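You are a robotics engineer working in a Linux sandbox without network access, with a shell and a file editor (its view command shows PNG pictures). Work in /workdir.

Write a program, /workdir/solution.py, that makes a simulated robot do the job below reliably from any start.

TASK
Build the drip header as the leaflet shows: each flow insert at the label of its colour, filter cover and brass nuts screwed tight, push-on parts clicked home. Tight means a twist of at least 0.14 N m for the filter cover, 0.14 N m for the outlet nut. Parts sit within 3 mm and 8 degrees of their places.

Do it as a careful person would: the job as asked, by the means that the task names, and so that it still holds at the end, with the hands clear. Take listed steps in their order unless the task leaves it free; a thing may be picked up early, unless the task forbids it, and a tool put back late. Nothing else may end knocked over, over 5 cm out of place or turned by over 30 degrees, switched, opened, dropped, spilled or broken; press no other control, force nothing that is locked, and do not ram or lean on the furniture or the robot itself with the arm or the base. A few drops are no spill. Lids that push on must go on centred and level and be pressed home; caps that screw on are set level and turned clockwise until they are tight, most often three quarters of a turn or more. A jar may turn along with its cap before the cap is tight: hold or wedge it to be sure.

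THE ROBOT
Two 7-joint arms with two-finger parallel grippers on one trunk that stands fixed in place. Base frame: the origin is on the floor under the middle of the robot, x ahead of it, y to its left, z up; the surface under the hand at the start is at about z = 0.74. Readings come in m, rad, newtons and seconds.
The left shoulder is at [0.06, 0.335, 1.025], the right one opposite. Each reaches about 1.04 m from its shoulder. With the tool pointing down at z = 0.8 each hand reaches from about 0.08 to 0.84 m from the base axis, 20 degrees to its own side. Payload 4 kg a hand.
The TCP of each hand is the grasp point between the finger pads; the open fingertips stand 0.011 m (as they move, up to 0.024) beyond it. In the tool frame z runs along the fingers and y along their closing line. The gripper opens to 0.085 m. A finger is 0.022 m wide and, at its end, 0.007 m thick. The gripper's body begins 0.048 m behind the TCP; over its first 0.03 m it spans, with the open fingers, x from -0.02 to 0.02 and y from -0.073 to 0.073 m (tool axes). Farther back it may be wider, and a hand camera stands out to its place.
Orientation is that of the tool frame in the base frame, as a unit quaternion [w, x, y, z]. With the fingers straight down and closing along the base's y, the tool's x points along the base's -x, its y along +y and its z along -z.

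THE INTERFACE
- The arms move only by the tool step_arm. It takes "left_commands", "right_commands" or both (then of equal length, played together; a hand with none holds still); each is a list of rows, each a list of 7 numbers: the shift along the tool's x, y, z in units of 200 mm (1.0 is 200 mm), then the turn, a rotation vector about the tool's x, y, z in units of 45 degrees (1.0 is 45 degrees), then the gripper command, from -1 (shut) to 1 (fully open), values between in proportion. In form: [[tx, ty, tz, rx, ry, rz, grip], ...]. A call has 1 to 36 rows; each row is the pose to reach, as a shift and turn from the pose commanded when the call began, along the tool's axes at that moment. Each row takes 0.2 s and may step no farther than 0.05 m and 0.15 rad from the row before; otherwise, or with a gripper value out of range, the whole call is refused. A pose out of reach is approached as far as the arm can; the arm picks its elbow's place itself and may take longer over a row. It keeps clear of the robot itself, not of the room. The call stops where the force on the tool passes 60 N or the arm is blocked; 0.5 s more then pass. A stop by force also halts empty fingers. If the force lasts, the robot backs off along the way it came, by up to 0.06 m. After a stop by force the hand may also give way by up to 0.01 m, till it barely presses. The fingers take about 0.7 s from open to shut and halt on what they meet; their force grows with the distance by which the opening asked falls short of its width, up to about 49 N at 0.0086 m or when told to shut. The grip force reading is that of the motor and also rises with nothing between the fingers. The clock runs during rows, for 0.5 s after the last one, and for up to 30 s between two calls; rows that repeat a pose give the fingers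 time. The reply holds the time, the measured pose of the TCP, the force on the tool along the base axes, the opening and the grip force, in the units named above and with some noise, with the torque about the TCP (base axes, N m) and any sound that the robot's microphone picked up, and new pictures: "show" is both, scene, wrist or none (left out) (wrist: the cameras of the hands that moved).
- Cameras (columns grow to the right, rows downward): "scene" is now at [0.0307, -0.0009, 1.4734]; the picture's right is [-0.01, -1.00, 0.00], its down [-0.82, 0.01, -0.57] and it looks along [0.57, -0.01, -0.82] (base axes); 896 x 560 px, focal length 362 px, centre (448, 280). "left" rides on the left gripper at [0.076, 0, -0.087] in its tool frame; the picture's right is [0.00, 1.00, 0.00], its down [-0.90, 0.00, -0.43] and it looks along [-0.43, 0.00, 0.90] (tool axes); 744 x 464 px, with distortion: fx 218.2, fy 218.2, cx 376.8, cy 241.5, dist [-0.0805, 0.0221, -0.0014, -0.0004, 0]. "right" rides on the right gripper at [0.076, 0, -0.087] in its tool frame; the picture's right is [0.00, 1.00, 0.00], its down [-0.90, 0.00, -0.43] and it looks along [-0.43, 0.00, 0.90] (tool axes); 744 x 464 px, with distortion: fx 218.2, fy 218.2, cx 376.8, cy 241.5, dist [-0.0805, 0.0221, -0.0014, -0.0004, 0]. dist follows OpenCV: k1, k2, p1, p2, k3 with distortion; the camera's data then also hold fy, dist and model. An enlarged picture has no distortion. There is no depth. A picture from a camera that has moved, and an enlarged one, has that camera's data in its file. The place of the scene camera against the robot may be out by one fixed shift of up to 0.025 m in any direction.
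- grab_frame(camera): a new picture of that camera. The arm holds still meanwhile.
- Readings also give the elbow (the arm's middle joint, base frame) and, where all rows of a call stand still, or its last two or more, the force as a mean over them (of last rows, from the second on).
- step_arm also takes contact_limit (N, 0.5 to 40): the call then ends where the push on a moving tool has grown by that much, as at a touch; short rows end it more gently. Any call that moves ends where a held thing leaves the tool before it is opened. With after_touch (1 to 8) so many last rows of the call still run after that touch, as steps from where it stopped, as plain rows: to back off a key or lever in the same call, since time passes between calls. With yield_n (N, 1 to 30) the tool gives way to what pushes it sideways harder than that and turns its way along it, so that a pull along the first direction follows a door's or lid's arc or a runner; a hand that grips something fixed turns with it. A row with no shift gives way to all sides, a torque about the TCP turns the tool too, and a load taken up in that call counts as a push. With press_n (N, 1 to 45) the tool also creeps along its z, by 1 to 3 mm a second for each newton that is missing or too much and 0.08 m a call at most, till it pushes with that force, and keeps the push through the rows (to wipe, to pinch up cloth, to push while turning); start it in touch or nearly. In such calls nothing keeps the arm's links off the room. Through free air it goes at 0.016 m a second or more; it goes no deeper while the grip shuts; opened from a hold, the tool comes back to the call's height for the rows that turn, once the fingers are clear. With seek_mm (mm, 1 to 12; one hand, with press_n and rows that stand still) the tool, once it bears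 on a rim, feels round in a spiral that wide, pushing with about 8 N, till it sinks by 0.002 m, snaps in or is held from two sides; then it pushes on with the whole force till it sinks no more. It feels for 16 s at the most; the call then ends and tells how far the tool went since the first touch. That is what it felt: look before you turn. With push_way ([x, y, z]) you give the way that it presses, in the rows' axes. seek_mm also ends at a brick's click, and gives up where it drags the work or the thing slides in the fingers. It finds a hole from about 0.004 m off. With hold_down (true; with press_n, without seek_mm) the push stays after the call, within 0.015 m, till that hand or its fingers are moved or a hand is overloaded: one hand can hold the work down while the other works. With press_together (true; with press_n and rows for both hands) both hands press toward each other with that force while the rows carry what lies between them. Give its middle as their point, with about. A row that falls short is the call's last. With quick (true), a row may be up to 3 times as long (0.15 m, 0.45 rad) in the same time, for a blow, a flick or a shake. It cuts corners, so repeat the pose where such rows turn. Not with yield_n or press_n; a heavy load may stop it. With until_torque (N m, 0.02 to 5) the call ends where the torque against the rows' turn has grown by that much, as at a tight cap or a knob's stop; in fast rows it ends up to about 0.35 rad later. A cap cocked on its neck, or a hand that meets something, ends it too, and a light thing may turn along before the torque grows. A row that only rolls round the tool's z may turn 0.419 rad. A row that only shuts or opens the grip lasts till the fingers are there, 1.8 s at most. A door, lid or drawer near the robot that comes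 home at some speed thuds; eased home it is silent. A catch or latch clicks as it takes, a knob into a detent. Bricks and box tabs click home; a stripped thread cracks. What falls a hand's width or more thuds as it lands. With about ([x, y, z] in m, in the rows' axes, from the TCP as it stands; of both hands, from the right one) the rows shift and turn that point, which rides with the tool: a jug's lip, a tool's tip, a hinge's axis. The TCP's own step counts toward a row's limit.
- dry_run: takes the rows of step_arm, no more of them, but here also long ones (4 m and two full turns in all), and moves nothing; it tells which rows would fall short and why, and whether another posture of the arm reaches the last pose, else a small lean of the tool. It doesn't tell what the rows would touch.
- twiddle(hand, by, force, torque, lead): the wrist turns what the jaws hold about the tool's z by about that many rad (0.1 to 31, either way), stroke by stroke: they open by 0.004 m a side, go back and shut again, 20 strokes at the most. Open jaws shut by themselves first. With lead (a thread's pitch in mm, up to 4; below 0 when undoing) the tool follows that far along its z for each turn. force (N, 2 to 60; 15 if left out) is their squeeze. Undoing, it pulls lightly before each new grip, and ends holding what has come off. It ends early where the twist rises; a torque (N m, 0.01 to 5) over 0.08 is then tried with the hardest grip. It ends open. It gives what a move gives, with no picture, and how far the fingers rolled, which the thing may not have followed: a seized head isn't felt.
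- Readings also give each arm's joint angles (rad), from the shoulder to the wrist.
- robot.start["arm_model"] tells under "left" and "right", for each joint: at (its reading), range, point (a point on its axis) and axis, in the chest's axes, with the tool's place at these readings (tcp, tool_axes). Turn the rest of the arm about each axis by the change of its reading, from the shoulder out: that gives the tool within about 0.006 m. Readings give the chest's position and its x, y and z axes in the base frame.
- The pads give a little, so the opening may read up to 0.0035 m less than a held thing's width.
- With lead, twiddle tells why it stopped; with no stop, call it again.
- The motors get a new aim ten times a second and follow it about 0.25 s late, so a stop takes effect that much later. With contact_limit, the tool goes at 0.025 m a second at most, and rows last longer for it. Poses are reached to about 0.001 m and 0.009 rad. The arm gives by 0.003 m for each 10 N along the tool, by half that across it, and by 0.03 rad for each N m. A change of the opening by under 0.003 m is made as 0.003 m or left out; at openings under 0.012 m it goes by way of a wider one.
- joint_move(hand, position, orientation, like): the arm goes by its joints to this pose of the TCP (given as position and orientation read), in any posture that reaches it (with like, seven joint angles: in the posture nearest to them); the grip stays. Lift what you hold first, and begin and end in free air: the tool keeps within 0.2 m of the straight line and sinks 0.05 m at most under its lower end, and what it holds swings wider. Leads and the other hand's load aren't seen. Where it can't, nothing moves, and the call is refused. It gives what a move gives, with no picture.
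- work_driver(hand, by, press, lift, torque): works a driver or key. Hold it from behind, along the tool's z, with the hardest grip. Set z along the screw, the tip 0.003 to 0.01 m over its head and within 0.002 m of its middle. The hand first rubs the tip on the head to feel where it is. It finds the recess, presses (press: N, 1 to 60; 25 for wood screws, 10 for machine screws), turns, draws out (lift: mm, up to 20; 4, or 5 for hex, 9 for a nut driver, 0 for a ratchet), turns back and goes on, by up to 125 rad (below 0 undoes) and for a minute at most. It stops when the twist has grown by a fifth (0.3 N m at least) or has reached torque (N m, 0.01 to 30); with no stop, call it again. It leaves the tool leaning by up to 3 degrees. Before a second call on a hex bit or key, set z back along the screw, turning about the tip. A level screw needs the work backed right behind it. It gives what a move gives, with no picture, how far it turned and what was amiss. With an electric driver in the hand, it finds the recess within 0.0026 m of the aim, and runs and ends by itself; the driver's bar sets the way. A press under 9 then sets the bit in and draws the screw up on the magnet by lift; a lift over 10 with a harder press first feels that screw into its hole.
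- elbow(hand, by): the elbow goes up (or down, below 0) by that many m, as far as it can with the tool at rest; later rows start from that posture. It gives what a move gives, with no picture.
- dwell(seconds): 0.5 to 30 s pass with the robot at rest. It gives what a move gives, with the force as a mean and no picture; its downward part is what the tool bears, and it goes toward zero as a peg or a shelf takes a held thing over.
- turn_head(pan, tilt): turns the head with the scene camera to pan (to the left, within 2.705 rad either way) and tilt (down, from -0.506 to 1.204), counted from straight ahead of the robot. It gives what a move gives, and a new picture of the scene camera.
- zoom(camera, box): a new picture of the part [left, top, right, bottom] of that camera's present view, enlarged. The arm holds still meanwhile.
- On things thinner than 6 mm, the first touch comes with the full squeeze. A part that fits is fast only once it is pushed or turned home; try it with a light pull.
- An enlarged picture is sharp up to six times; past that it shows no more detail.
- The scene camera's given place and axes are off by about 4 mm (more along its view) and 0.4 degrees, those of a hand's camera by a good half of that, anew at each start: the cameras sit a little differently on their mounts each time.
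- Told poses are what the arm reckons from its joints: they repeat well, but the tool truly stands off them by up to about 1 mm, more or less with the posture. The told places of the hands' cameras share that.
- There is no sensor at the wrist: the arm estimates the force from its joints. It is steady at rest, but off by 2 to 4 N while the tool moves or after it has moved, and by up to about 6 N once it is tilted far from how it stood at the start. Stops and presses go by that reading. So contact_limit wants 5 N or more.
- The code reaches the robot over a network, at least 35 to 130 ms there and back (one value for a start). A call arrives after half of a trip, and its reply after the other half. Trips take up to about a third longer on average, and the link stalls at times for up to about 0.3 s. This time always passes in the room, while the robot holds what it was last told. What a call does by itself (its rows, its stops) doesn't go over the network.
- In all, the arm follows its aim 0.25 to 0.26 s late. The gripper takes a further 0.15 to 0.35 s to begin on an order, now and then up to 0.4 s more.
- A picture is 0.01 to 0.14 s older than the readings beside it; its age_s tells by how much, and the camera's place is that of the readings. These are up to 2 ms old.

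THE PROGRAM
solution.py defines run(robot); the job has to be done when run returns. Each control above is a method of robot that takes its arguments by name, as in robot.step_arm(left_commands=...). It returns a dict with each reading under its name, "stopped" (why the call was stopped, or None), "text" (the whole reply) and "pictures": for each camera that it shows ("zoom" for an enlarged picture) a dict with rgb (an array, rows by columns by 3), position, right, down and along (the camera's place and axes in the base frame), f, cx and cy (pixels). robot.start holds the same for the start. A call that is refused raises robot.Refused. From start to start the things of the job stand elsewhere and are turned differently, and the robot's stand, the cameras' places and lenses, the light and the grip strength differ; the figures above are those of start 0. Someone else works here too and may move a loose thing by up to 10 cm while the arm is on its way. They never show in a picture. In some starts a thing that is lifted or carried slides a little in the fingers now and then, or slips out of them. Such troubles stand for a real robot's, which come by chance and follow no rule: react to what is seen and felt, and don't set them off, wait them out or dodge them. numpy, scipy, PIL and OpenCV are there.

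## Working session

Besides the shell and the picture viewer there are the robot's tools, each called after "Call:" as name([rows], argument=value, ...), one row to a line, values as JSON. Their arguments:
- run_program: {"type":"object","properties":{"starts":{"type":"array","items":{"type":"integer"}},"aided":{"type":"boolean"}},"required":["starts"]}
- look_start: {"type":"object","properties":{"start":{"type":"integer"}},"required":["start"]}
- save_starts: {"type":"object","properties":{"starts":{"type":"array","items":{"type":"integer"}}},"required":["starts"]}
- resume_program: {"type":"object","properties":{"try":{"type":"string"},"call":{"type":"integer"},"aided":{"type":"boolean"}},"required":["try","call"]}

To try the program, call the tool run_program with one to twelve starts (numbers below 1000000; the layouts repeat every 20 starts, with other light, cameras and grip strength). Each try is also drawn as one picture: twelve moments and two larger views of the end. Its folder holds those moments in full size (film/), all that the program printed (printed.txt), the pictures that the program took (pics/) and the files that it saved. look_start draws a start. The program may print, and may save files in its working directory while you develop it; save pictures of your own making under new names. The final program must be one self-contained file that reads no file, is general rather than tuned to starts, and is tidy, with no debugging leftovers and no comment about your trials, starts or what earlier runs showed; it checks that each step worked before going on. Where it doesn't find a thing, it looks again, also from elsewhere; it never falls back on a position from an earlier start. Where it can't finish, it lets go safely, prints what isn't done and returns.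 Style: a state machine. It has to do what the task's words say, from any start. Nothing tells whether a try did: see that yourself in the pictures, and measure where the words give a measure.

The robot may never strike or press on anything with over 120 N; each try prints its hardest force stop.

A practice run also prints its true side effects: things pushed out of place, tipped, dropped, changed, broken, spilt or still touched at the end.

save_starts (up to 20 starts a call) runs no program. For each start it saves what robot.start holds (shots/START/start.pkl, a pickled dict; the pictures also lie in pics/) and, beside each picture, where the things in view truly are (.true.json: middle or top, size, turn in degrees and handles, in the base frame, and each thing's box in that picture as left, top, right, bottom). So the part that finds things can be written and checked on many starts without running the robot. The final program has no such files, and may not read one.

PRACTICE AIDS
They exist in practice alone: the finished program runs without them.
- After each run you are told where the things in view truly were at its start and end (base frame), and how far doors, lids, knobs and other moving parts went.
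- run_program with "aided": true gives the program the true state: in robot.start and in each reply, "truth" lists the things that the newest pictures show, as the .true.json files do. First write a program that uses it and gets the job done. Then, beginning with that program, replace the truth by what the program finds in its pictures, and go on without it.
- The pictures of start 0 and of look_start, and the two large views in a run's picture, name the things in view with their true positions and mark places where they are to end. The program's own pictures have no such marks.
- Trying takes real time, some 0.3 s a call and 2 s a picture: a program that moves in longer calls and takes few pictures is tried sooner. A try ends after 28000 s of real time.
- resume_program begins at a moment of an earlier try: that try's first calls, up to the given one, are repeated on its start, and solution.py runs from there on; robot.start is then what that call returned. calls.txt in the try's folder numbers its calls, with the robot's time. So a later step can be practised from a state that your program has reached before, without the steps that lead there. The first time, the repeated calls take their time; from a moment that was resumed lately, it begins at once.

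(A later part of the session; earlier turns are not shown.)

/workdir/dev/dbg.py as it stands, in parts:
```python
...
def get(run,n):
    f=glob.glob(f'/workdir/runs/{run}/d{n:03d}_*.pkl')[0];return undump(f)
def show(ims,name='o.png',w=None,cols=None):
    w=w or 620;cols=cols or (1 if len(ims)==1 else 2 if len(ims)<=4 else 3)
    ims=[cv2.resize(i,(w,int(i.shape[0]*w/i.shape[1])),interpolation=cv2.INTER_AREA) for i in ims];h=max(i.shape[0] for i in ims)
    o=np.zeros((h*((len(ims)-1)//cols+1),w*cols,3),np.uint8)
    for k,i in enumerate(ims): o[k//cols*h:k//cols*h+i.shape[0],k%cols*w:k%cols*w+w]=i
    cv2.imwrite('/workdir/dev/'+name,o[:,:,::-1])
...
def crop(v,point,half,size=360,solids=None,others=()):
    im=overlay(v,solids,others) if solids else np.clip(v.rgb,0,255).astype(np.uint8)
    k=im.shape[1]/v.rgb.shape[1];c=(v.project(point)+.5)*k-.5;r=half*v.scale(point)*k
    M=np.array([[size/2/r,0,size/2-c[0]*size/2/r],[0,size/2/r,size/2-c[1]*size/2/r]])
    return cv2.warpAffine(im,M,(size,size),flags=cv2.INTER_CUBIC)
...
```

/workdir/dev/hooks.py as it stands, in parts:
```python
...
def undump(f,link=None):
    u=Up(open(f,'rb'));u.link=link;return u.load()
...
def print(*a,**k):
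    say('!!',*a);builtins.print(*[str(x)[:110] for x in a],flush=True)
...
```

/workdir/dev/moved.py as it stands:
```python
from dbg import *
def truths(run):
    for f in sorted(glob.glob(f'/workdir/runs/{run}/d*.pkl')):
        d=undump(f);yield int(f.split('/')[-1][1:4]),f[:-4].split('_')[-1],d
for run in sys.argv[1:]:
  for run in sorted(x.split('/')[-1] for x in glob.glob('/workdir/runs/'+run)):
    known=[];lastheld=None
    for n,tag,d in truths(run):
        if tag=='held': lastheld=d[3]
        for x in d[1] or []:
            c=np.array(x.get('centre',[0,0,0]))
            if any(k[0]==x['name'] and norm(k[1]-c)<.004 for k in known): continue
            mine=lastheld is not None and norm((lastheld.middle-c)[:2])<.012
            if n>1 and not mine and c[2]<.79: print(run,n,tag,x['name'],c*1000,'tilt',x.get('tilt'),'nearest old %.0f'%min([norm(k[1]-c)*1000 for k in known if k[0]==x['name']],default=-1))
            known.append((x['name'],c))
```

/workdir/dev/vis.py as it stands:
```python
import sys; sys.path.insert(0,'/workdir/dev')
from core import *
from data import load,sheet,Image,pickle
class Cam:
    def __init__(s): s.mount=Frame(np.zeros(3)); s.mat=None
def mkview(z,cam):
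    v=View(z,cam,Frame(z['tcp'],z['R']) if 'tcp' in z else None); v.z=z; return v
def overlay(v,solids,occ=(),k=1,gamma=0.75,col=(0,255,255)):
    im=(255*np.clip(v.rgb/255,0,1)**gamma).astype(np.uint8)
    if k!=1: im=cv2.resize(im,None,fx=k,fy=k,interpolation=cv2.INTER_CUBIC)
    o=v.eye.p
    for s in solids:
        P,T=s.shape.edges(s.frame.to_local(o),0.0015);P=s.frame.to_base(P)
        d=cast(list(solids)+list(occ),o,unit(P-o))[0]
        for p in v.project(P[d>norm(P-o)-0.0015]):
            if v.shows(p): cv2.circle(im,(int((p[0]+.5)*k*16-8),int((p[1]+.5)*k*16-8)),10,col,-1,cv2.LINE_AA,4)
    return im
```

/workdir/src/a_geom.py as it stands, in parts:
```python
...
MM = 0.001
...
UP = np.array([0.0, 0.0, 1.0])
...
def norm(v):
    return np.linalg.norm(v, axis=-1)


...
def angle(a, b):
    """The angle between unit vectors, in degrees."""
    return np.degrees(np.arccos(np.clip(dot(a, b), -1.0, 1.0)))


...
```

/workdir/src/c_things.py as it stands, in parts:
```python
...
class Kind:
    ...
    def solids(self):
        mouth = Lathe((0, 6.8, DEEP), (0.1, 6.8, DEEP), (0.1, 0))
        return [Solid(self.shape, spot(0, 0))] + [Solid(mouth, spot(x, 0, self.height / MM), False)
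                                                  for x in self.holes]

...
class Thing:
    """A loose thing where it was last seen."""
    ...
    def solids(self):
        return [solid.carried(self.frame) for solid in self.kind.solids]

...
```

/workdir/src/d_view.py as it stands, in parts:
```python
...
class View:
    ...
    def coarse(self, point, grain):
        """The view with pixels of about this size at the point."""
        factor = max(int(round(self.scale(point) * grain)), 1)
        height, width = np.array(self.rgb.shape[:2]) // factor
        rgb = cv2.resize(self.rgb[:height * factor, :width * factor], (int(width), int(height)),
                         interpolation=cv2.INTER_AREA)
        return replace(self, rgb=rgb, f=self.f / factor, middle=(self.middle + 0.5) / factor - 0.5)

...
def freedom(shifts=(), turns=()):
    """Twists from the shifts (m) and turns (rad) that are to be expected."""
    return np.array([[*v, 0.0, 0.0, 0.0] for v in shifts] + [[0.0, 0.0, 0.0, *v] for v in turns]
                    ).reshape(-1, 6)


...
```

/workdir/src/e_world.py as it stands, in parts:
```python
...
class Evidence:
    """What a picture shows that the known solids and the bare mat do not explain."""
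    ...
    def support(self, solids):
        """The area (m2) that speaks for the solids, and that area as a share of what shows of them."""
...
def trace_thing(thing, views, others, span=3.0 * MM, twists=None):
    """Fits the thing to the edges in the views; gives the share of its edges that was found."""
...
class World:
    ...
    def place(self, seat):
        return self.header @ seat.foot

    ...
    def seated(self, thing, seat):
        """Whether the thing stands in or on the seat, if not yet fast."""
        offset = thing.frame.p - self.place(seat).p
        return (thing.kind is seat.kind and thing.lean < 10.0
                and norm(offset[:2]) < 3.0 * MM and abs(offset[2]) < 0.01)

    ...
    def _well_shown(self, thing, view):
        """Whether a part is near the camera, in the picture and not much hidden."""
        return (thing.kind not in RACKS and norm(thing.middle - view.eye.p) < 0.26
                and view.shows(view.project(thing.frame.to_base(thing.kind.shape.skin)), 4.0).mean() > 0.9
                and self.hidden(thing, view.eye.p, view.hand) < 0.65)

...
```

View /workdir/dev/o2.png

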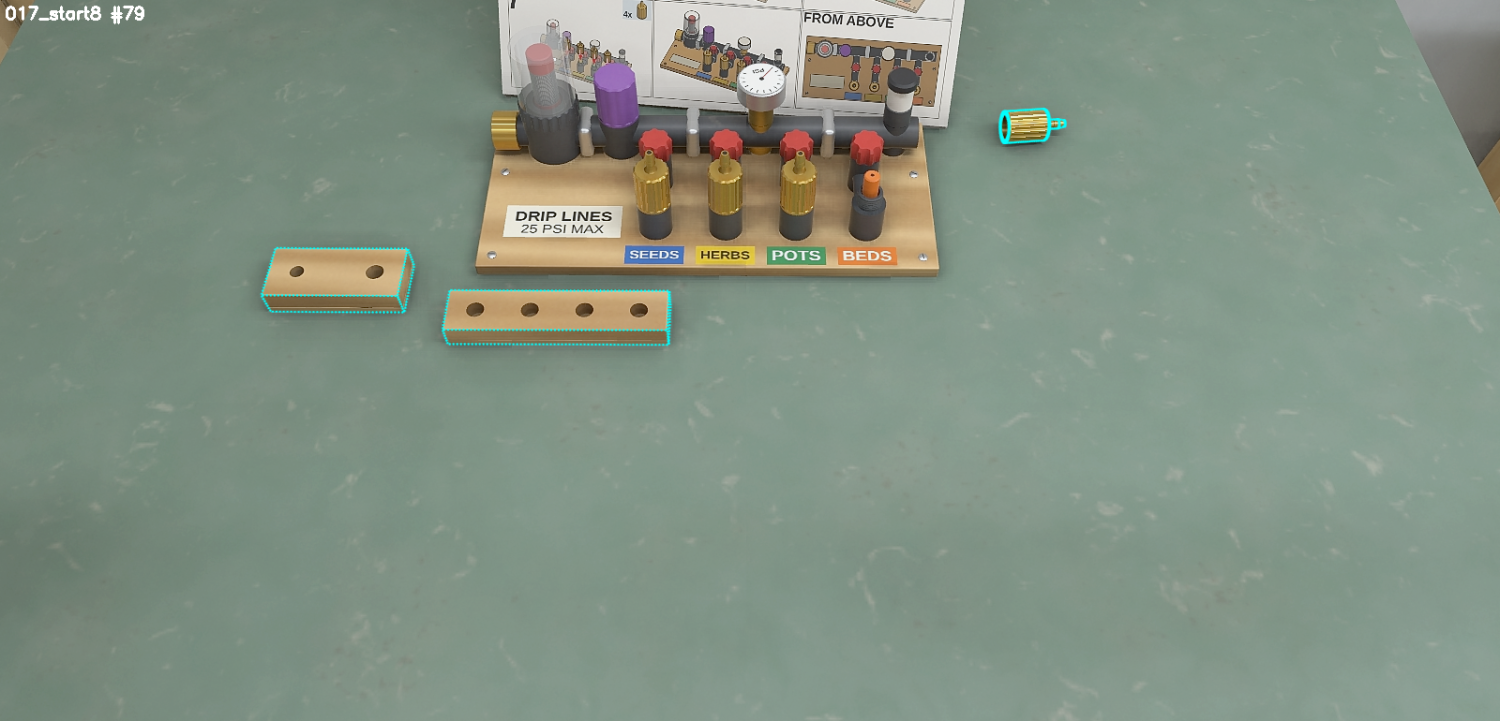

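View /workdir/dev/o.png

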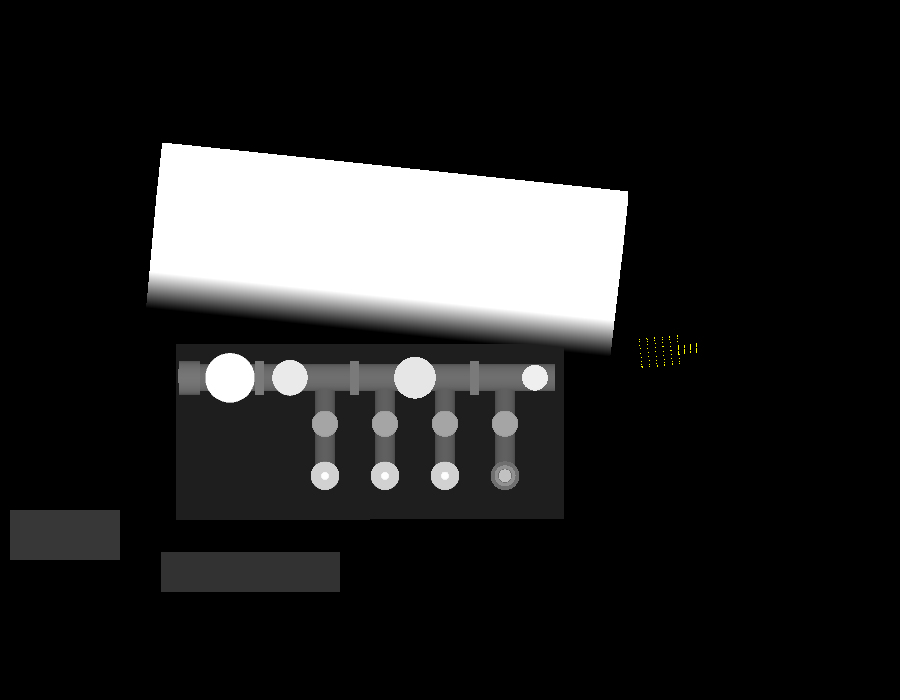

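```bash
cd /workdir && for s in 7 6 1; do grep -A26 -m1 REVIEW runs/017_start$s/log.txt | grep -v ' review ' | cut -c1-200; echo; done
```

```text
[974 1734s] REVIEW
[981 1750s]   update #74 3 -> 3 lost ['filter cover'] new ['filter cover[720. 131. 788.]l0']
[981 1750s] GRASP filter cover left lean 0  looks 1 (0.719,0.134,0.824) q114 t10 r0 s0.41 -> (0.720,0.119,0.864) q249 t10 r0 s0.54 seat 120.0
[988 1761s] !! GRASP: the filter cover is not in the fingers as it should be
[988 1761s] RECOVER
[991 1770s] SURVEY
[995 1770s]   update #75 3 -> 2 lost ['filter cover'] missing ['filter cover']
[995 1770s] SEARCH
[997 1778s]   update #76 2 -> 3 new ['filter cover[735. 138. 788.]l0']
[999 1785s]   update #77 3 -> 3 lost ['filter cover'] new ['filter cover[689.  70. 777.]l90']
[999 1785s] !! PLAN: there is no way to take the filter cover
[999 1785s] RECOVER
[1000 1797s] SURVEY
[1004 1797s]   update #78 3 -> 2 lost ['filter cover'] missing ['filter cover']
[1004 1797s] SEARCH

[1054 1952s] REVIEW
[1061 1969s]   update #81 4 -> 4 lost ['filter cover'] new ['filter cover[771. 174. 788.]l0']
[1061 1969s] GRASP filter cover left lean 0  looks 1 (0.769,0.180,0.825) q103 t20 r0 s0.48 -> (0.767,0.166,0.865) q252 t20 r0 s0.47 seat 105.0
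[1073 1986s] !! BRING: the left arm was stopped: stopped in row 5 (left hand): the arm was blocked; the commanded pose is now the measured one
[1073 1986s] RECOVER
[1075 1988s] !! RECOVER: the left arm was stopped: stopped in row 5 (left hand): the arm was blocked; the commanded pose is now the measured one
[1076 1991s]   REACH ht_torque: [-0.02, -0.14, 0.03]
right_gripper_width: 0.0369
right_grip_force: 0.0
right_joint angles: [-0.641, 0.082, -0.096, 1.857, 0.01, 1.206, 1.761]
right_elbow: [0.084, -0.3548, 1.4439]
left joints allow a turn about the tool's z of: [1.92, -4.189]
chest position: [0.0, 0.0002, 1.0247]
chest axes: [[1.0, 0.0, 0.0], [0.0, 1.0, 0.0], [0.0, 0.0, 1.0]]
head pan, tilt: [0.0, 0.998]

[1032 1977s] REVIEW
[1039 1994s]   update #83 3 -> 3 lost ['filter cover'] new ['filter cover[717. 194. 788.]l0']
[1039 1994s] GRASP filter cover left lean 0  looks 1 (0.717,0.194,0.820) q117 t0 r0 s0.52 -> (0.722,0.169,0.860) q284 t0 r0 s0.70 seat 240.0
[1044 2003s] !! GRASP: the fingers met something beside the filter cover
[1044 2003s] RECOVER
[1047 2012s] SURVEY
[1051 2012s]   update #84 3 -> 2 lost ['filter cover'] missing ['filter cover']
[1051 2012s] SEARCH
[1053 2021s]   update #85 2 -> 3 new ['filter cover[734. 186. 788.]l0']
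[1055 2026s]   update #86 3 -> 3 lost ['filter cover'] new ['filter cover[722. 169. 828.]l0']
[1055 2026s] GRASP filter cover left lean 0  looks 1 (0.722,0.169,0.860) q74 t0 r0 s0.72 -> (0.722,0.169,0.860) q284 t0 r0 s0.70 seat 240.0
[1066 2042s]   stroke 0.0 0.26 stopped in row 2 (le [0.01, 0.45, -0.07] [4.5, 1.0, 0.8] 0.06
[1070 2047s]   stroke 0.26 3.9 stopped in row 3 (le [0.16, 0.47, -0.11] [4.3, -0.2, 1.4] 0.16
[1074 2052s]   stroke 4.15 4.82 stopped in row 3 (le [0.25, 0.62, -0.16] [4.9, -0.6, 0.9] 0.46
[1078 2058s]   stroke 8.97 3.03 stopped in row 2 (le [0.07, 0.44, -0.2] [4.5, 0.5, -2.0] -0.74
```

```bash
cd /workdir/dev && export OMP_NUM_THREADS=1 OPENBLAS_NUM_THREADS=1; cat heldstat.py; python3 heldstat.py '017*' | tail -40; cat ../runs/017*/log.txt | grep -E 'SLID|seek' | cut -c1-120
```

```text
from dbg import *
import glob,sys
from collections import defaultdict
rows=defaultdict(list)
for run in sys.argv[1:]:
  for f in sorted(glob.glob(f'/workdir/runs/{run}/d*_held.pkl')):
    W,T,v,t,s,P,w=undump(f)
    if not T: continue
    tr=[x for x in T if 'centre' in x]
    best=min(tr,key=lambda x:norm(np.array(x['centre'])-t.middle))
    m=np.array(best['centre'])
    if norm(m-t.middle)>.012: continue
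    # header truth offset
    ax=np.column_stack([np.cross(P.axes[:,1],t.frame.z),P.axes[:,1],t.frame.z])
    rows[t.kind.name.split()[-1]+(' lying' if t.lean>45 else '')].append([*((m-t.middle)@ax/MM),*((m-s.middle)@ax/MM)])
for k,r in rows.items():
    r=np.array(r);print(f'{k:16s}',len(r),'truth-pred',r[:,:3].mean(0),'sd',r[:,:3].std(0),' truth-fit',r[:,3:].mean(0),'sd',r[:,3:].std(0))
screen           8 truth-pred [ 0.39  0.17 -0.  ] sd [0.67 0.39 0.42]  truth-fit [ 0.08  0.09 -0.  ] sd [0.52 0.61 0.42]
cartridge        8 truth-pred [ 0.47 -0.28 -0.31] sd [0.54 0.44 0.57]  truth-fit [ 0.61 -0.27 -0.31] sd [0.68 0.67 0.57]
cap lying        4 truth-pred [0.52 0.03 0.53] sd [0.6  0.36 1.53]  truth-fit [0.33 0.31 0.53] sd [0.82 0.88 1.53]
cap              16 truth-pred [-0.25  0.06  1.22] sd [0.89 0.56 0.5 ]  truth-fit [0.2  0.06 1.22] sd [0.49 0.66 0.5 ]
cover lying      3 truth-pred [-0.75 -0.08  0.85] sd [0.55 0.13 0.89]  truth-fit [ 0.62 -0.12  0.85] sd [0.69 0.82 0.89]
cover            24 truth-pred [-0.11 -0.07  0.86] sd [1.04 0.33 0.89]  truth-fit [ 0.29 -0.05  1.01] sd [0.8  0.45 0.94]
vent             8 truth-pred [-0.71  0.02  0.71] sd [0.58 0.64 1.26]  truth-fit [0.2  0.19 0.71] sd [1.33 0.47 1.26]
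gauge            8 truth-pred [-0.01  0.51 -0.81] sd [1.39 0.82 0.46]  truth-fit [-0.04  0.22 -0.81] sd [0.95 0.74 0.46]
handwheel        32 truth-pred [ 0.14  0.12 -0.02] sd [0.94 0.89 0.51]  truth-fit [ 0.22  0.13 -0.02] sd [0.88 0.66 0.51]
insert           33 truth-pred [-0.02  0.07 -0.16] sd [1.39 0.75 0.58]  truth-fit [-0.41 -0.05  0.91] sd [1.53 0.61 1.82]
nut              47 truth-pred [ 0.01 -0.14  0.22] sd [1.03 0.96 0.61]  truth-fit [ 0.02 -0.16  0.22] sd [0.68 0.63 0.61]
nut lying        6 truth-pred [0.38 0.47 0.42] sd [1.03 1.49 1.34]  truth-fit [-0.31  0.75  0.42] sd [1.21 1.05 1.34]
vent lying       2 truth-pred [0.08 0.51 0.55] sd [0.75 0.02 0.35]  truth-fit [-0.69  0.58  0.55] sd [0.3  0.36 0.35]
[339 665s]   seek 1.14  [0.0006, 0.0003, -0.0136]
[524 966s]   held #42 [ 0.56  0.42 -3.66] 2.7deg f0.78 w12.9 free dz -3.7 f0.78 SLID
[530 977s]   seek -3.61  [-0.002, -0.0006, -0.013]
[257 486s]   seek 3.28  [0.0004, -0.0035, -0.005]
[454 809s]   seek 1.68  [-0.001, -0.001, 0.0003]
[530 903s]   held #42 [ 2.5   0.12 -4.42] 2.0deg f0.76 w12.3 free dz -4.4 f0.76 SLID
[536 913s]   seek -3.94  [-0.0021, -0.0014, -0.0136]
[557 948s]   held #45 [ 0.47  0.18 -3.89] 2.1deg f0.79 w12.9 free dz -3.9 f0.79 SLID
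[563 958s]   seek -3.4  [-0.0019, -0.0008, -0.0133]
[587 993s]   held #48 [ 1.99 -0.09 -4.21] 2.3deg f0.77 w12.9 free dz -4.2 f0.77 SLID
[593 1003s]   seek -3.75  [-0.0019, -0.0009, -0.0132]
[609 1030s]   held #51 [ 1.28 -0.13 -3.92] 2.7deg f0.76 w12.9 free dz -3.9 f0.76 SLID
[615 1039s]   seek -3.85  [-0.0016, -0.0007, -0.0133]
[195 351s]   seek 6.4  [0.0003, 0.0005, -0.009]
[494 888s]   held #37 [ 1.5   0.92 -4.15] 1.9deg f0.77 w12.9 free dz -4.2 f0.77 SLID
[500 898s]   seek -3.71  [-0.0015, -0.0005, -0.0129]
[619 1126s]   held #51 [ 1.99  0.66 -3.77] 1.9deg f0.87 w12.3 free dz -3.8 f0.87 SLID
[625 1135s]   seek -3.32  [-0.0012, -0.0005, -0.0126]
[298 542s]   seek 1.61  [-0.0008, 0.0003, -0.012]
[185 312s]   held #15 [-0.16 -0.15 -3.65] -0.5deg f0.61 w48.8 free dz -3.7 f0.61 SLID
[329 595s]   seek 2.48  [-0.0015, 0.0001, 0.0]
[332 624s]   seek 0.34  [-0.0003, -0.0006, 0.0003]
[448 822s]   seek 1.04  [-0.0013, 0.0001, 0.0001]
[562 1006s]   held #45 [ 1.38  0.61 -3.74] 2.7deg f0.73 w12.9 free dz -3.8 f0.73 SLID
[568 1015s]   seek -3.86  [-0.0017, 0.0001, -0.0127]
[620 1099s]   held #51 [ 0.81  0.73 -3.3 ] 2.3deg f0.75 w12.2 free dz -3.3 f0.75 SLID
[626 1109s]   seek -3.53  [-0.0028, -0.0025, -0.0141]
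[416 802s]   seek 1.79  [-0.0008, -0.0012, 0.0001]
[457 866s]   seek 1.97  [0.0002, -0.0013, -0.009]
```

```bash
cd /workdir/dev && export OMP_NUM_THREADS=1 OPENBLAS_NUM_THREADS=1; python3 moved.py '017*' | tail -30; cat ../runs/017*/log.txt | grep -E 'inspect #' | awk '{print $6,$7}' | sed 's/f//' | sort -k2 -n | head -20 | tr '\n' ';'; echo;  cat ../runs/017*/log.txt | grep -E 'inspect #' | awk '{print $6}' | sort -n | sed -n '1,5p;$p' | tr '\n' ' '
```

```text
017_start10 16 held valve handwheel [ 321. -262.  748.] tilt 0 nearest old 73
017_start9 49 upd green flow insert [497. -21. 747.] tilt 90 nearest old 87
-0.3 0.15;-0.4 0.26;-0.3 0.34;0.3 0.36;-0.1 0.37;-0.6 0.41;-0.8 0.42;-0.3 0.43;-0.3 0.44;-0.5 0.44;-1.0 0.44;-0.3 0.46;-0.5 0.46;-0.3 0.48;-0.3 0.52;-0.2 0.53;0.1 0.53;-0.7 0.54;-0.2 0.55;-0.8 0.55;
-1.0 -0.9 -0.8 -0.8 -0.8 0.6 
```

```bash
cd /workdir/dev && export OMP_NUM_THREADS=1 OPENBLAS_NUM_THREADS=1; cat > t2.py <<'E'
from dbg import *
ims=[]
for run,n in (('017_start11',42),('017_start11',45)):
    W,T,v,t,s,P,w=get(run,n)
    ims+= [crop(v,t.middle,.03,400),crop(v,t.middle,.03,400,[t.solid],v.hand),crop(v,t.middle,.03,400,[s.solid],v.hand)]
show(ims,w=400,cols=3)
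E
python3 t2.py; grep -c SLID ../runs/017*/log.txt
```

```text
../runs/017_start1/log.txt:1
../runs/017_start10/log.txt:0
../runs/017_start11/log.txt:4
../runs/017_start4/log.txt:2
../runs/017_start6/log.txt:0
../runs/017_start7/log.txt:1
../runs/017_start8/log.txt:2
../runs/017_start9/log.txt:0
```

View /workdir/dev/o.png

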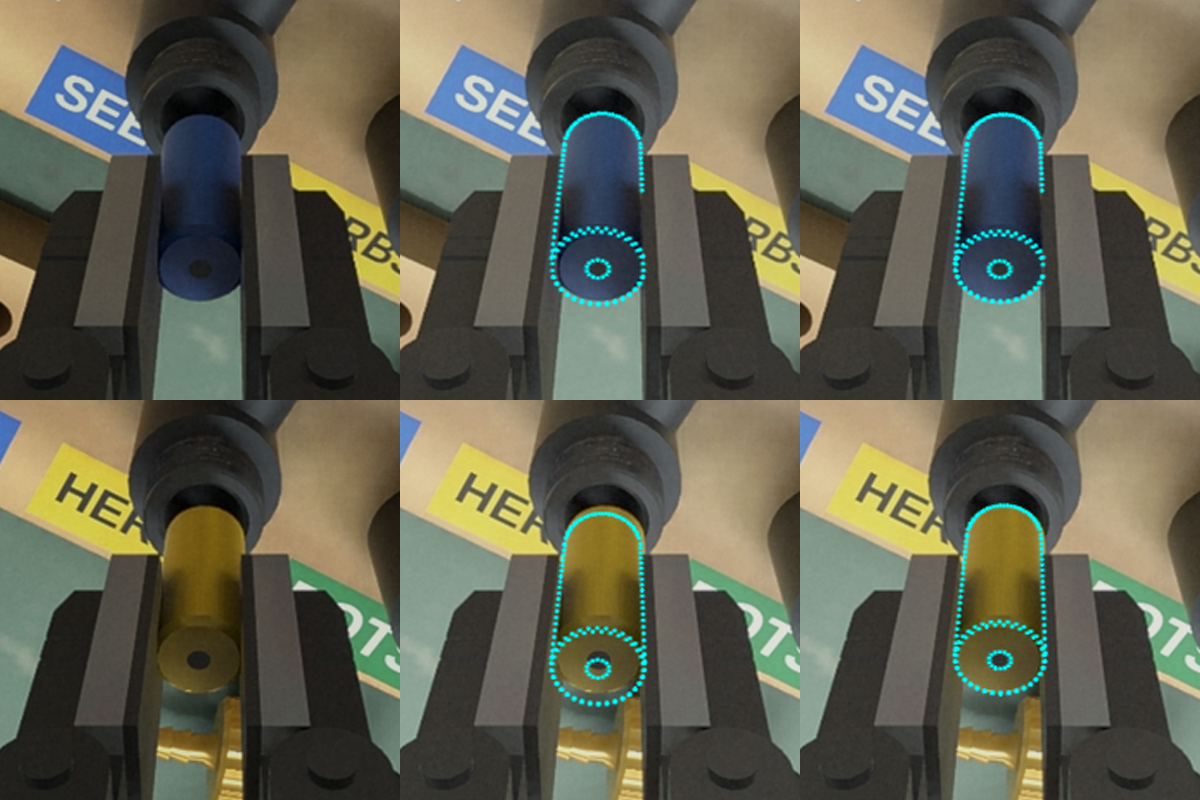

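```bash
cd /workdir/dev && export OMP_NUM_THREADS=1 OPENBLAS_NUM_THREADS=1; cat > t3.py <<'E'
from dbg import *
import glob,sys
rows=[]
for run in sys.argv[1:]:
  for f in sorted(glob.glob(f'/workdir/runs/{run}/d*_held.pkl')):
    W,T,v,t,s,P,w=undump(f)
    if not T: continue
    tr=[x for x in T if 'centre' in x]
    best=min(tr,key=lambda x:norm(np.array(x['centre'])-t.middle))
    m=np.array(best['centre'])
    ax=np.column_stack([np.cross(P.axes[:,1],t.frame.z),P.axes[:,1],t.frame.z])
    e=(m-t.middle)@ax/MM
    rows.append((norm(e),f[14:-9],t.kind.name,best['name'][:10],e,(m-s.middle)@ax/MM,'lean %.1f fit %.1f true %s'%(t.lean,s.lean,best.get('tilt')),'tool %.0f'%angle(P.z,-UP)))
print(len(rows))
for r in sorted(rows,key=lambda r:-r[0])[:22]: print(*r[1:])
E
python3 t3.py '015*' '016*' '017*'
```

```text
425
017_start4/d066 brass nut blue flow  [275.89  42.63  12.2 ] [275.31  43.58  12.2 ] lean 0.4 fit 0.6 true 0 tool 55
017_start8/d071 brass nut blue flow  [-25.39 240.6  -76.37] [-25.08 239.66 -76.37] lean 90.2 fit 90.2 true 0 tool 0
017_start6/d076 brass nut blue flow  [242.44  73.32  11.92] [241.99  74.03  11.92] lean 0.3 fit 1.4 true 0 tool 55
017_start6/d074 brass nut orange flo [ -26.39 -229.8   -88.11] [ -28.8  -230.73  -88.11] lean 89.9 fit 90.4 true 0 tool 20
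017_start8/d073 brass nut orange flo [231.66 -84.92  13.17] [232.66 -84.55  13.17] lean 0.5 fit 1.9 true 0 tool 55
017_start7/d055 brass nut blue flow  [235.9   31.06  12.37] [237.47  31.78  12.37] lean 0.2 fit 0.9 true 0 tool 50
017_start11/d076 brass nut blue flow  [233.18  34.12  13.28] [232.6   33.29  13.28] lean 0.4 fit 0.7 true 0 tool 55
017_start11/d068 brass nut blue flow  [232.22  33.96  10.59] [232.07  33.26  10.59] lean 0.3 fit 0.5 true 0 tool 55
015_start2/d060 brass nut blue flow  [226.95  -1.05  11.46] [226.02   0.09   9.55] lean 0.3 fit 0.3 true 0 tool 45
017_start4/d060 brass nut yellow flo [-135.01 -181.06   10.65] [-137.36 -181.7    10.65] lean 0.5 fit 5.2 true 0 tool 50
017_start9/d071 brass nut blue flow  [-26.32 222.99 -22.18] [-27.67 223.11 -22.18] lean 90.1 fit 89.7 true 0 tool 0
015_start3/d071 brass nut blue flow  [218.54  48.83  12.78] [219.4   49.2   12.22] lean 0.2 fit 1.5 true 0 tool 55
017_start10/d072 brass nut blue flow  [-25.92 214.11 -52.18] [-25.78 213.96 -52.18] lean 89.9 fit 90.7 true 0 tool 0
017_start10/d066 brass nut blue flow  [214.9   52.86  12.84] [214.    53.94  12.84] lean 0.2 fit 1.7 true 0 tool 45
015_start1/d069 brass nut blue flow  [212.26  49.31  12.41] [211.95  48.8   13.27] lean 0.0 fit 0.1 true 0 tool 55
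017_start1/d062 brass nut blue flow  [212.23  48.57  10.81] [212.28  48.2   10.81] lean 0.4 fit 0.1 true 0 tool 45
015_start1/d061 brass nut blue flow  [211.49  49.41  11.7 ] [211.6   48.48  11.64] lean 0.2 fit 0.9 true 0 tool 55
017_start1/d078 brass nut blue flow  [211.27  49.85  12.38] [210.99  48.99  12.38] lean 0.2 fit 0.2 true 0 tool 45
017_start1/d076 brass nut orange flo [ -26.36 -195.95  -51.73] [ -26.32 -195.45  -51.73] lean 90.0 fit 90.0 true 0 tool 40
017_start10/d064 brass nut orange flo [ -26.24 -196.03  -48.88] [ -27.08 -197.14  -48.88] lean 89.8 fit 89.6 true 0 tool 20
017_start10/d074 brass nut orange flo [196.27 -50.04   9.24] [197.44 -50.34   9.24] lean 0.3 fit 1.1 true 0 tool 55
017_start11/d066 brass nut orange flo [ -26.2  -181.03  -66.08] [ -26.72 -179.89  -66.08] lean 90.2 fit 90.3 true 0 tool 20
```

```bash
cd /workdir/dev && export OMP_NUM_THREADS=1 OPENBLAS_NUM_THREADS=1; sed -i "s/^    m=np.array(best\['centre'\])/    m=np.array(best['centre'])\n    if best['name'].split()[-1]!=t.kind.name.split()[-1]: continue/" t3.py; python3 t3.py '015*' '016*' '017*'; python3 - <<'E'
from dbg import *
W,T,v,t,s,P,w=get('017_start11',42)
print([x['name'] for x in T])
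E
```

```text
359
017_start6/d051 brass nut outlet nut [ 25.24 160.54 -32.68] [ 26.54 161.39 -32.68] lean 0.4 fit 3.8 true 90 tool 50
017_start1/d060 brass nut outlet nut [  21.34 -147.13  -12.  ] [  20.87 -146.62  -12.  ] lean 90.2 fit 90.4 true 90 tool 20
015_start1/d059 brass nut outlet nut [  20.21 -146.81  -11.43] [  19.94 -146.23  -11.38] lean 90.2 fit 90.7 true 90 tool 20
015_start1/d067 brass nut outlet nut [  20.26 -146.36  -12.3 ] [  20.01 -145.78  -11.66] lean 89.8 fit 89.5 true 90 tool 40
017_start9/d059 brass nut outlet nut [-103.1    38.98  -35.48] [-100.94   39.99  -35.48] lean 0.2 fit 3.0 true 90 tool 45
017_start9/d073 brass nut outlet nut [102.55  38.72 -33.57] [102.75  39.08 -33.57] lean 0.5 fit 0.5 true 90 tool 50
015_start3/d059 brass nut outlet nut [-60.73 -84.32 -34.3 ] [-62.3  -84.46 -34.62] lean 0.1 fit 0.1 true 90 tool 50
015_start4/d033 filter cover filter cov [-2.37  0.02  7.96] [-1.16 -0.65 -2.03] lean 0.1 fit 3.4 true 3 tool 40
015_start4/d038 filter cover filter cov [-2.1   0.07  7.52] [-1.19 -0.77 -2.53] lean 0.2 fit 2.5 true 2 tool 45
015_start4/d018 filter cover filter cov [-2.77  0.01  7.21] [-1.35 -0.69 -2.58] lean 0.5 fit 4.0 true 3 tool 45
015_start4/d053 filter cover filter cov [-2.06  0.01  7.24] [-1.05 -0.66 -2.17] lean 0.2 fit 2.1 true 3 tool 45
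015_start4/d028 filter cover filter cov [-1.46 -0.3   7.16] [-0.52 -0.57 -2.76] lean 0.2 fit 2.7 true 2 tool 40
015_start4/d023 filter cover filter cov [-1.71  0.49  7.01] [-0.6   0.06 -2.67] lean 0.3 fit 2.9 true 2 tool 40
015_start4/d048 filter cover filter cov [-2.34 -0.16  6.7 ] [-1.51 -0.59 -2.69] lean 0.0 fit 3.0 true 3 tool 45
015_start4/d043 filter cover filter cov [-1.94 -0.4   6.21] [-0.96 -1.01 -3.01] lean 0.4 fit 1.5 true 2 tool 45
017_start7/d067 brass nut outlet nut [1.63 3.52 2.67] [1.98 2.89 2.67] lean 90.1 fit 89.1 true 90 tool 20
015_start0/d015 filter cover filter cov [ 3.87 -1.07  0.91] [3.06 0.13 0.37] lean 0.3 fit 0.3 true 2 tool 50
016_start3/d006 filter cover filter cov [3.06 0.98 2.47] [1.75 0.5  1.26] lean 0.3 fit 0.4 true 2 tool 55
015_start1/d017 filter cover filter cov [-2.86  0.04 -2.86] [-1.31  0.38 -3.5 ] lean 0.4 fit 1.1 true 1 tool 50
015_start0/d036 handwheel valve hand [ 3.43 -0.73  1.92] [1.26 0.11 2.37] lean 0.2 fit 2.4 true 1 tool 0
015_start5/d036 handwheel valve hand [-0.67  0.76  3.84] [-1.84 -0.04  3.93] lean 0.4 fit 2.9 true 0 tool 0
015_start2/d015 filter cover filter cov [-3.19 -0.28 -2.1 ] [-1.27 -0.69 -2.82] lean 0.1 fit 0.3 true 1 tool 50
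['filter screen', 'pressure cartridge', 'blue flow insert', 'yellow flow insert', 'green flow insert', 'orange flow insert', 'filter cover', 'cartridge cap', 'pressure gauge', 'air vent', 'valve handwheel', 'valve handwheel', 'valve handwheel', 'valve handwheel', 'outlet nut', 'outlet nut']
```

```bash
cd /workdir/dev && export OMP_NUM_THREADS=1 OPENBLAS_NUM_THREADS=1; cat > seatstat.py <<'E'
from dbg import *
import glob,sys
from collections import defaultdict
R=defaultdict(list)
for run in sys.argv[1:]:
  for f in sorted(glob.glob(f'/workdir/runs/{run}/d*_insp.pkl')):
    W,T,v,t,p=undump(f)
    cur=W.seat;k=W.seats.index(cur)
    hdr=p@cur.foot.inverse;W.header=hdr
    W.things=[x for x in W.things if not W.seated(x,cur)]
    for j,s in enumerate(W.seats):
        if j<k: continue
        if j==k+1: cur.done=True
        th=Thing(s.kind,W.place(s))
        if j>k and (not W._well_shown(th,v) or any(o is not s and not o.done and norm(o.foot.p-s.foot.p)<MM and W.seats.index(o)<j for o in W.seats)): continue
        fo=trace_thing(th,[v],W.solids(),7*MM,freedom([5*MM*UP]))
        cv=v.coarse(th.middle,MM);sh=Evidence(cv,W.solids()).support(th.solids)[1]
        R[s.kind.name.split()[-1],j==k].append((fo,sh,(th.frame.p[2]-W.place(s).p[2])/MM,f[14:-9]))
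for key in sorted(R):
    a=np.array([r[:3] for r in R[key]]);o=np.argsort(a[:,0]*(1 if key[1] else -1))[:3]
    print(key,len(a),'found',np.percentile(a[:,0],[0,10,50,90,100]),'share',np.percentile(a[:,1],[0,50,100]),[R[key][i][3][4:] for i in o[:2]])
E
python3 seatstat.py '017*' '015*'
```

```text
('cap', False) 14 found [0. 0. 0. 0. 0.] share [-0.97 -0.92 -0.89] ['start1/d007', 'start10/d007']
('cap', True) 14 found [0.81 0.88 0.97 0.99 0.99] share [0.65 0.9  0.92] ['start7/d011', 'start10/d012']
('cartridge', False) 12 found [0.   0.   0.03 0.21 0.21] share [-0.88 -0.64 -0.35] ['start11/d004', 'start7/d004']
('cartridge', True) 14 found [0.43 0.55 0.78 0.9  0.91] share [0.7  0.89 0.95] ['start8/d007', 'start3/d013']
('cover', False) 14 found [0.01 0.03 0.07 0.11 0.14] share [-0.77 -0.65 -0.58] ['start6/d004', 'start4/d004']
('cover', True) 17 found [0.16 0.28 0.44 0.62 0.7 ] share [-0.26  0.08  0.32] ['start8/d022', 'start1/d021']
('gauge', True) 14 found [0.32 0.36 0.45 0.62 0.79] share [0.18 0.69 0.83] ['start1/d027', 'start1/d028']
('handwheel', False) 107 found [0.   0.   0.   0.   0.98] share [-0.95 -0.84 -0.02] ['start11/d083', 'start1/d007']
('handwheel', True) 50 found [0.96 0.98 1.   1.   1.  ] share [0.55 0.71 0.83] ['start8/d043', 'start7/d037']
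('insert', False) 160 found [0.   0.   0.   0.07 0.23] share [-0.98 -0.88 -0.47] ['start8/d040', 'start1/d013']
('insert', True) 44 found [0.42 0.54 0.82 0.96 0.99] share [0.47 0.61 0.85] ['start6/d046', 'start4/d041']
('nut', False) 93 found [0.   0.   0.04 0.2  0.31] share [-0.89 -0.75 -0.38] ['start1/d042', 'start11/d052']
('nut', True) 43 found [0.6  0.72 0.91 0.97 0.99] share [0.56 0.86 0.89] ['start6/d064', 'start6/d055']
('screen', True) 14 found [0.48 0.63 0.93 0.96 0.97] share [0.57 0.76 0.79] ['start7/d004', 'start8/d004']
('vent', True) 13 found [0.92 0.94 0.98 0.99 1.  ] share [0.38 0.73 0.76] ['start1/d024', 'start8/d028']
```

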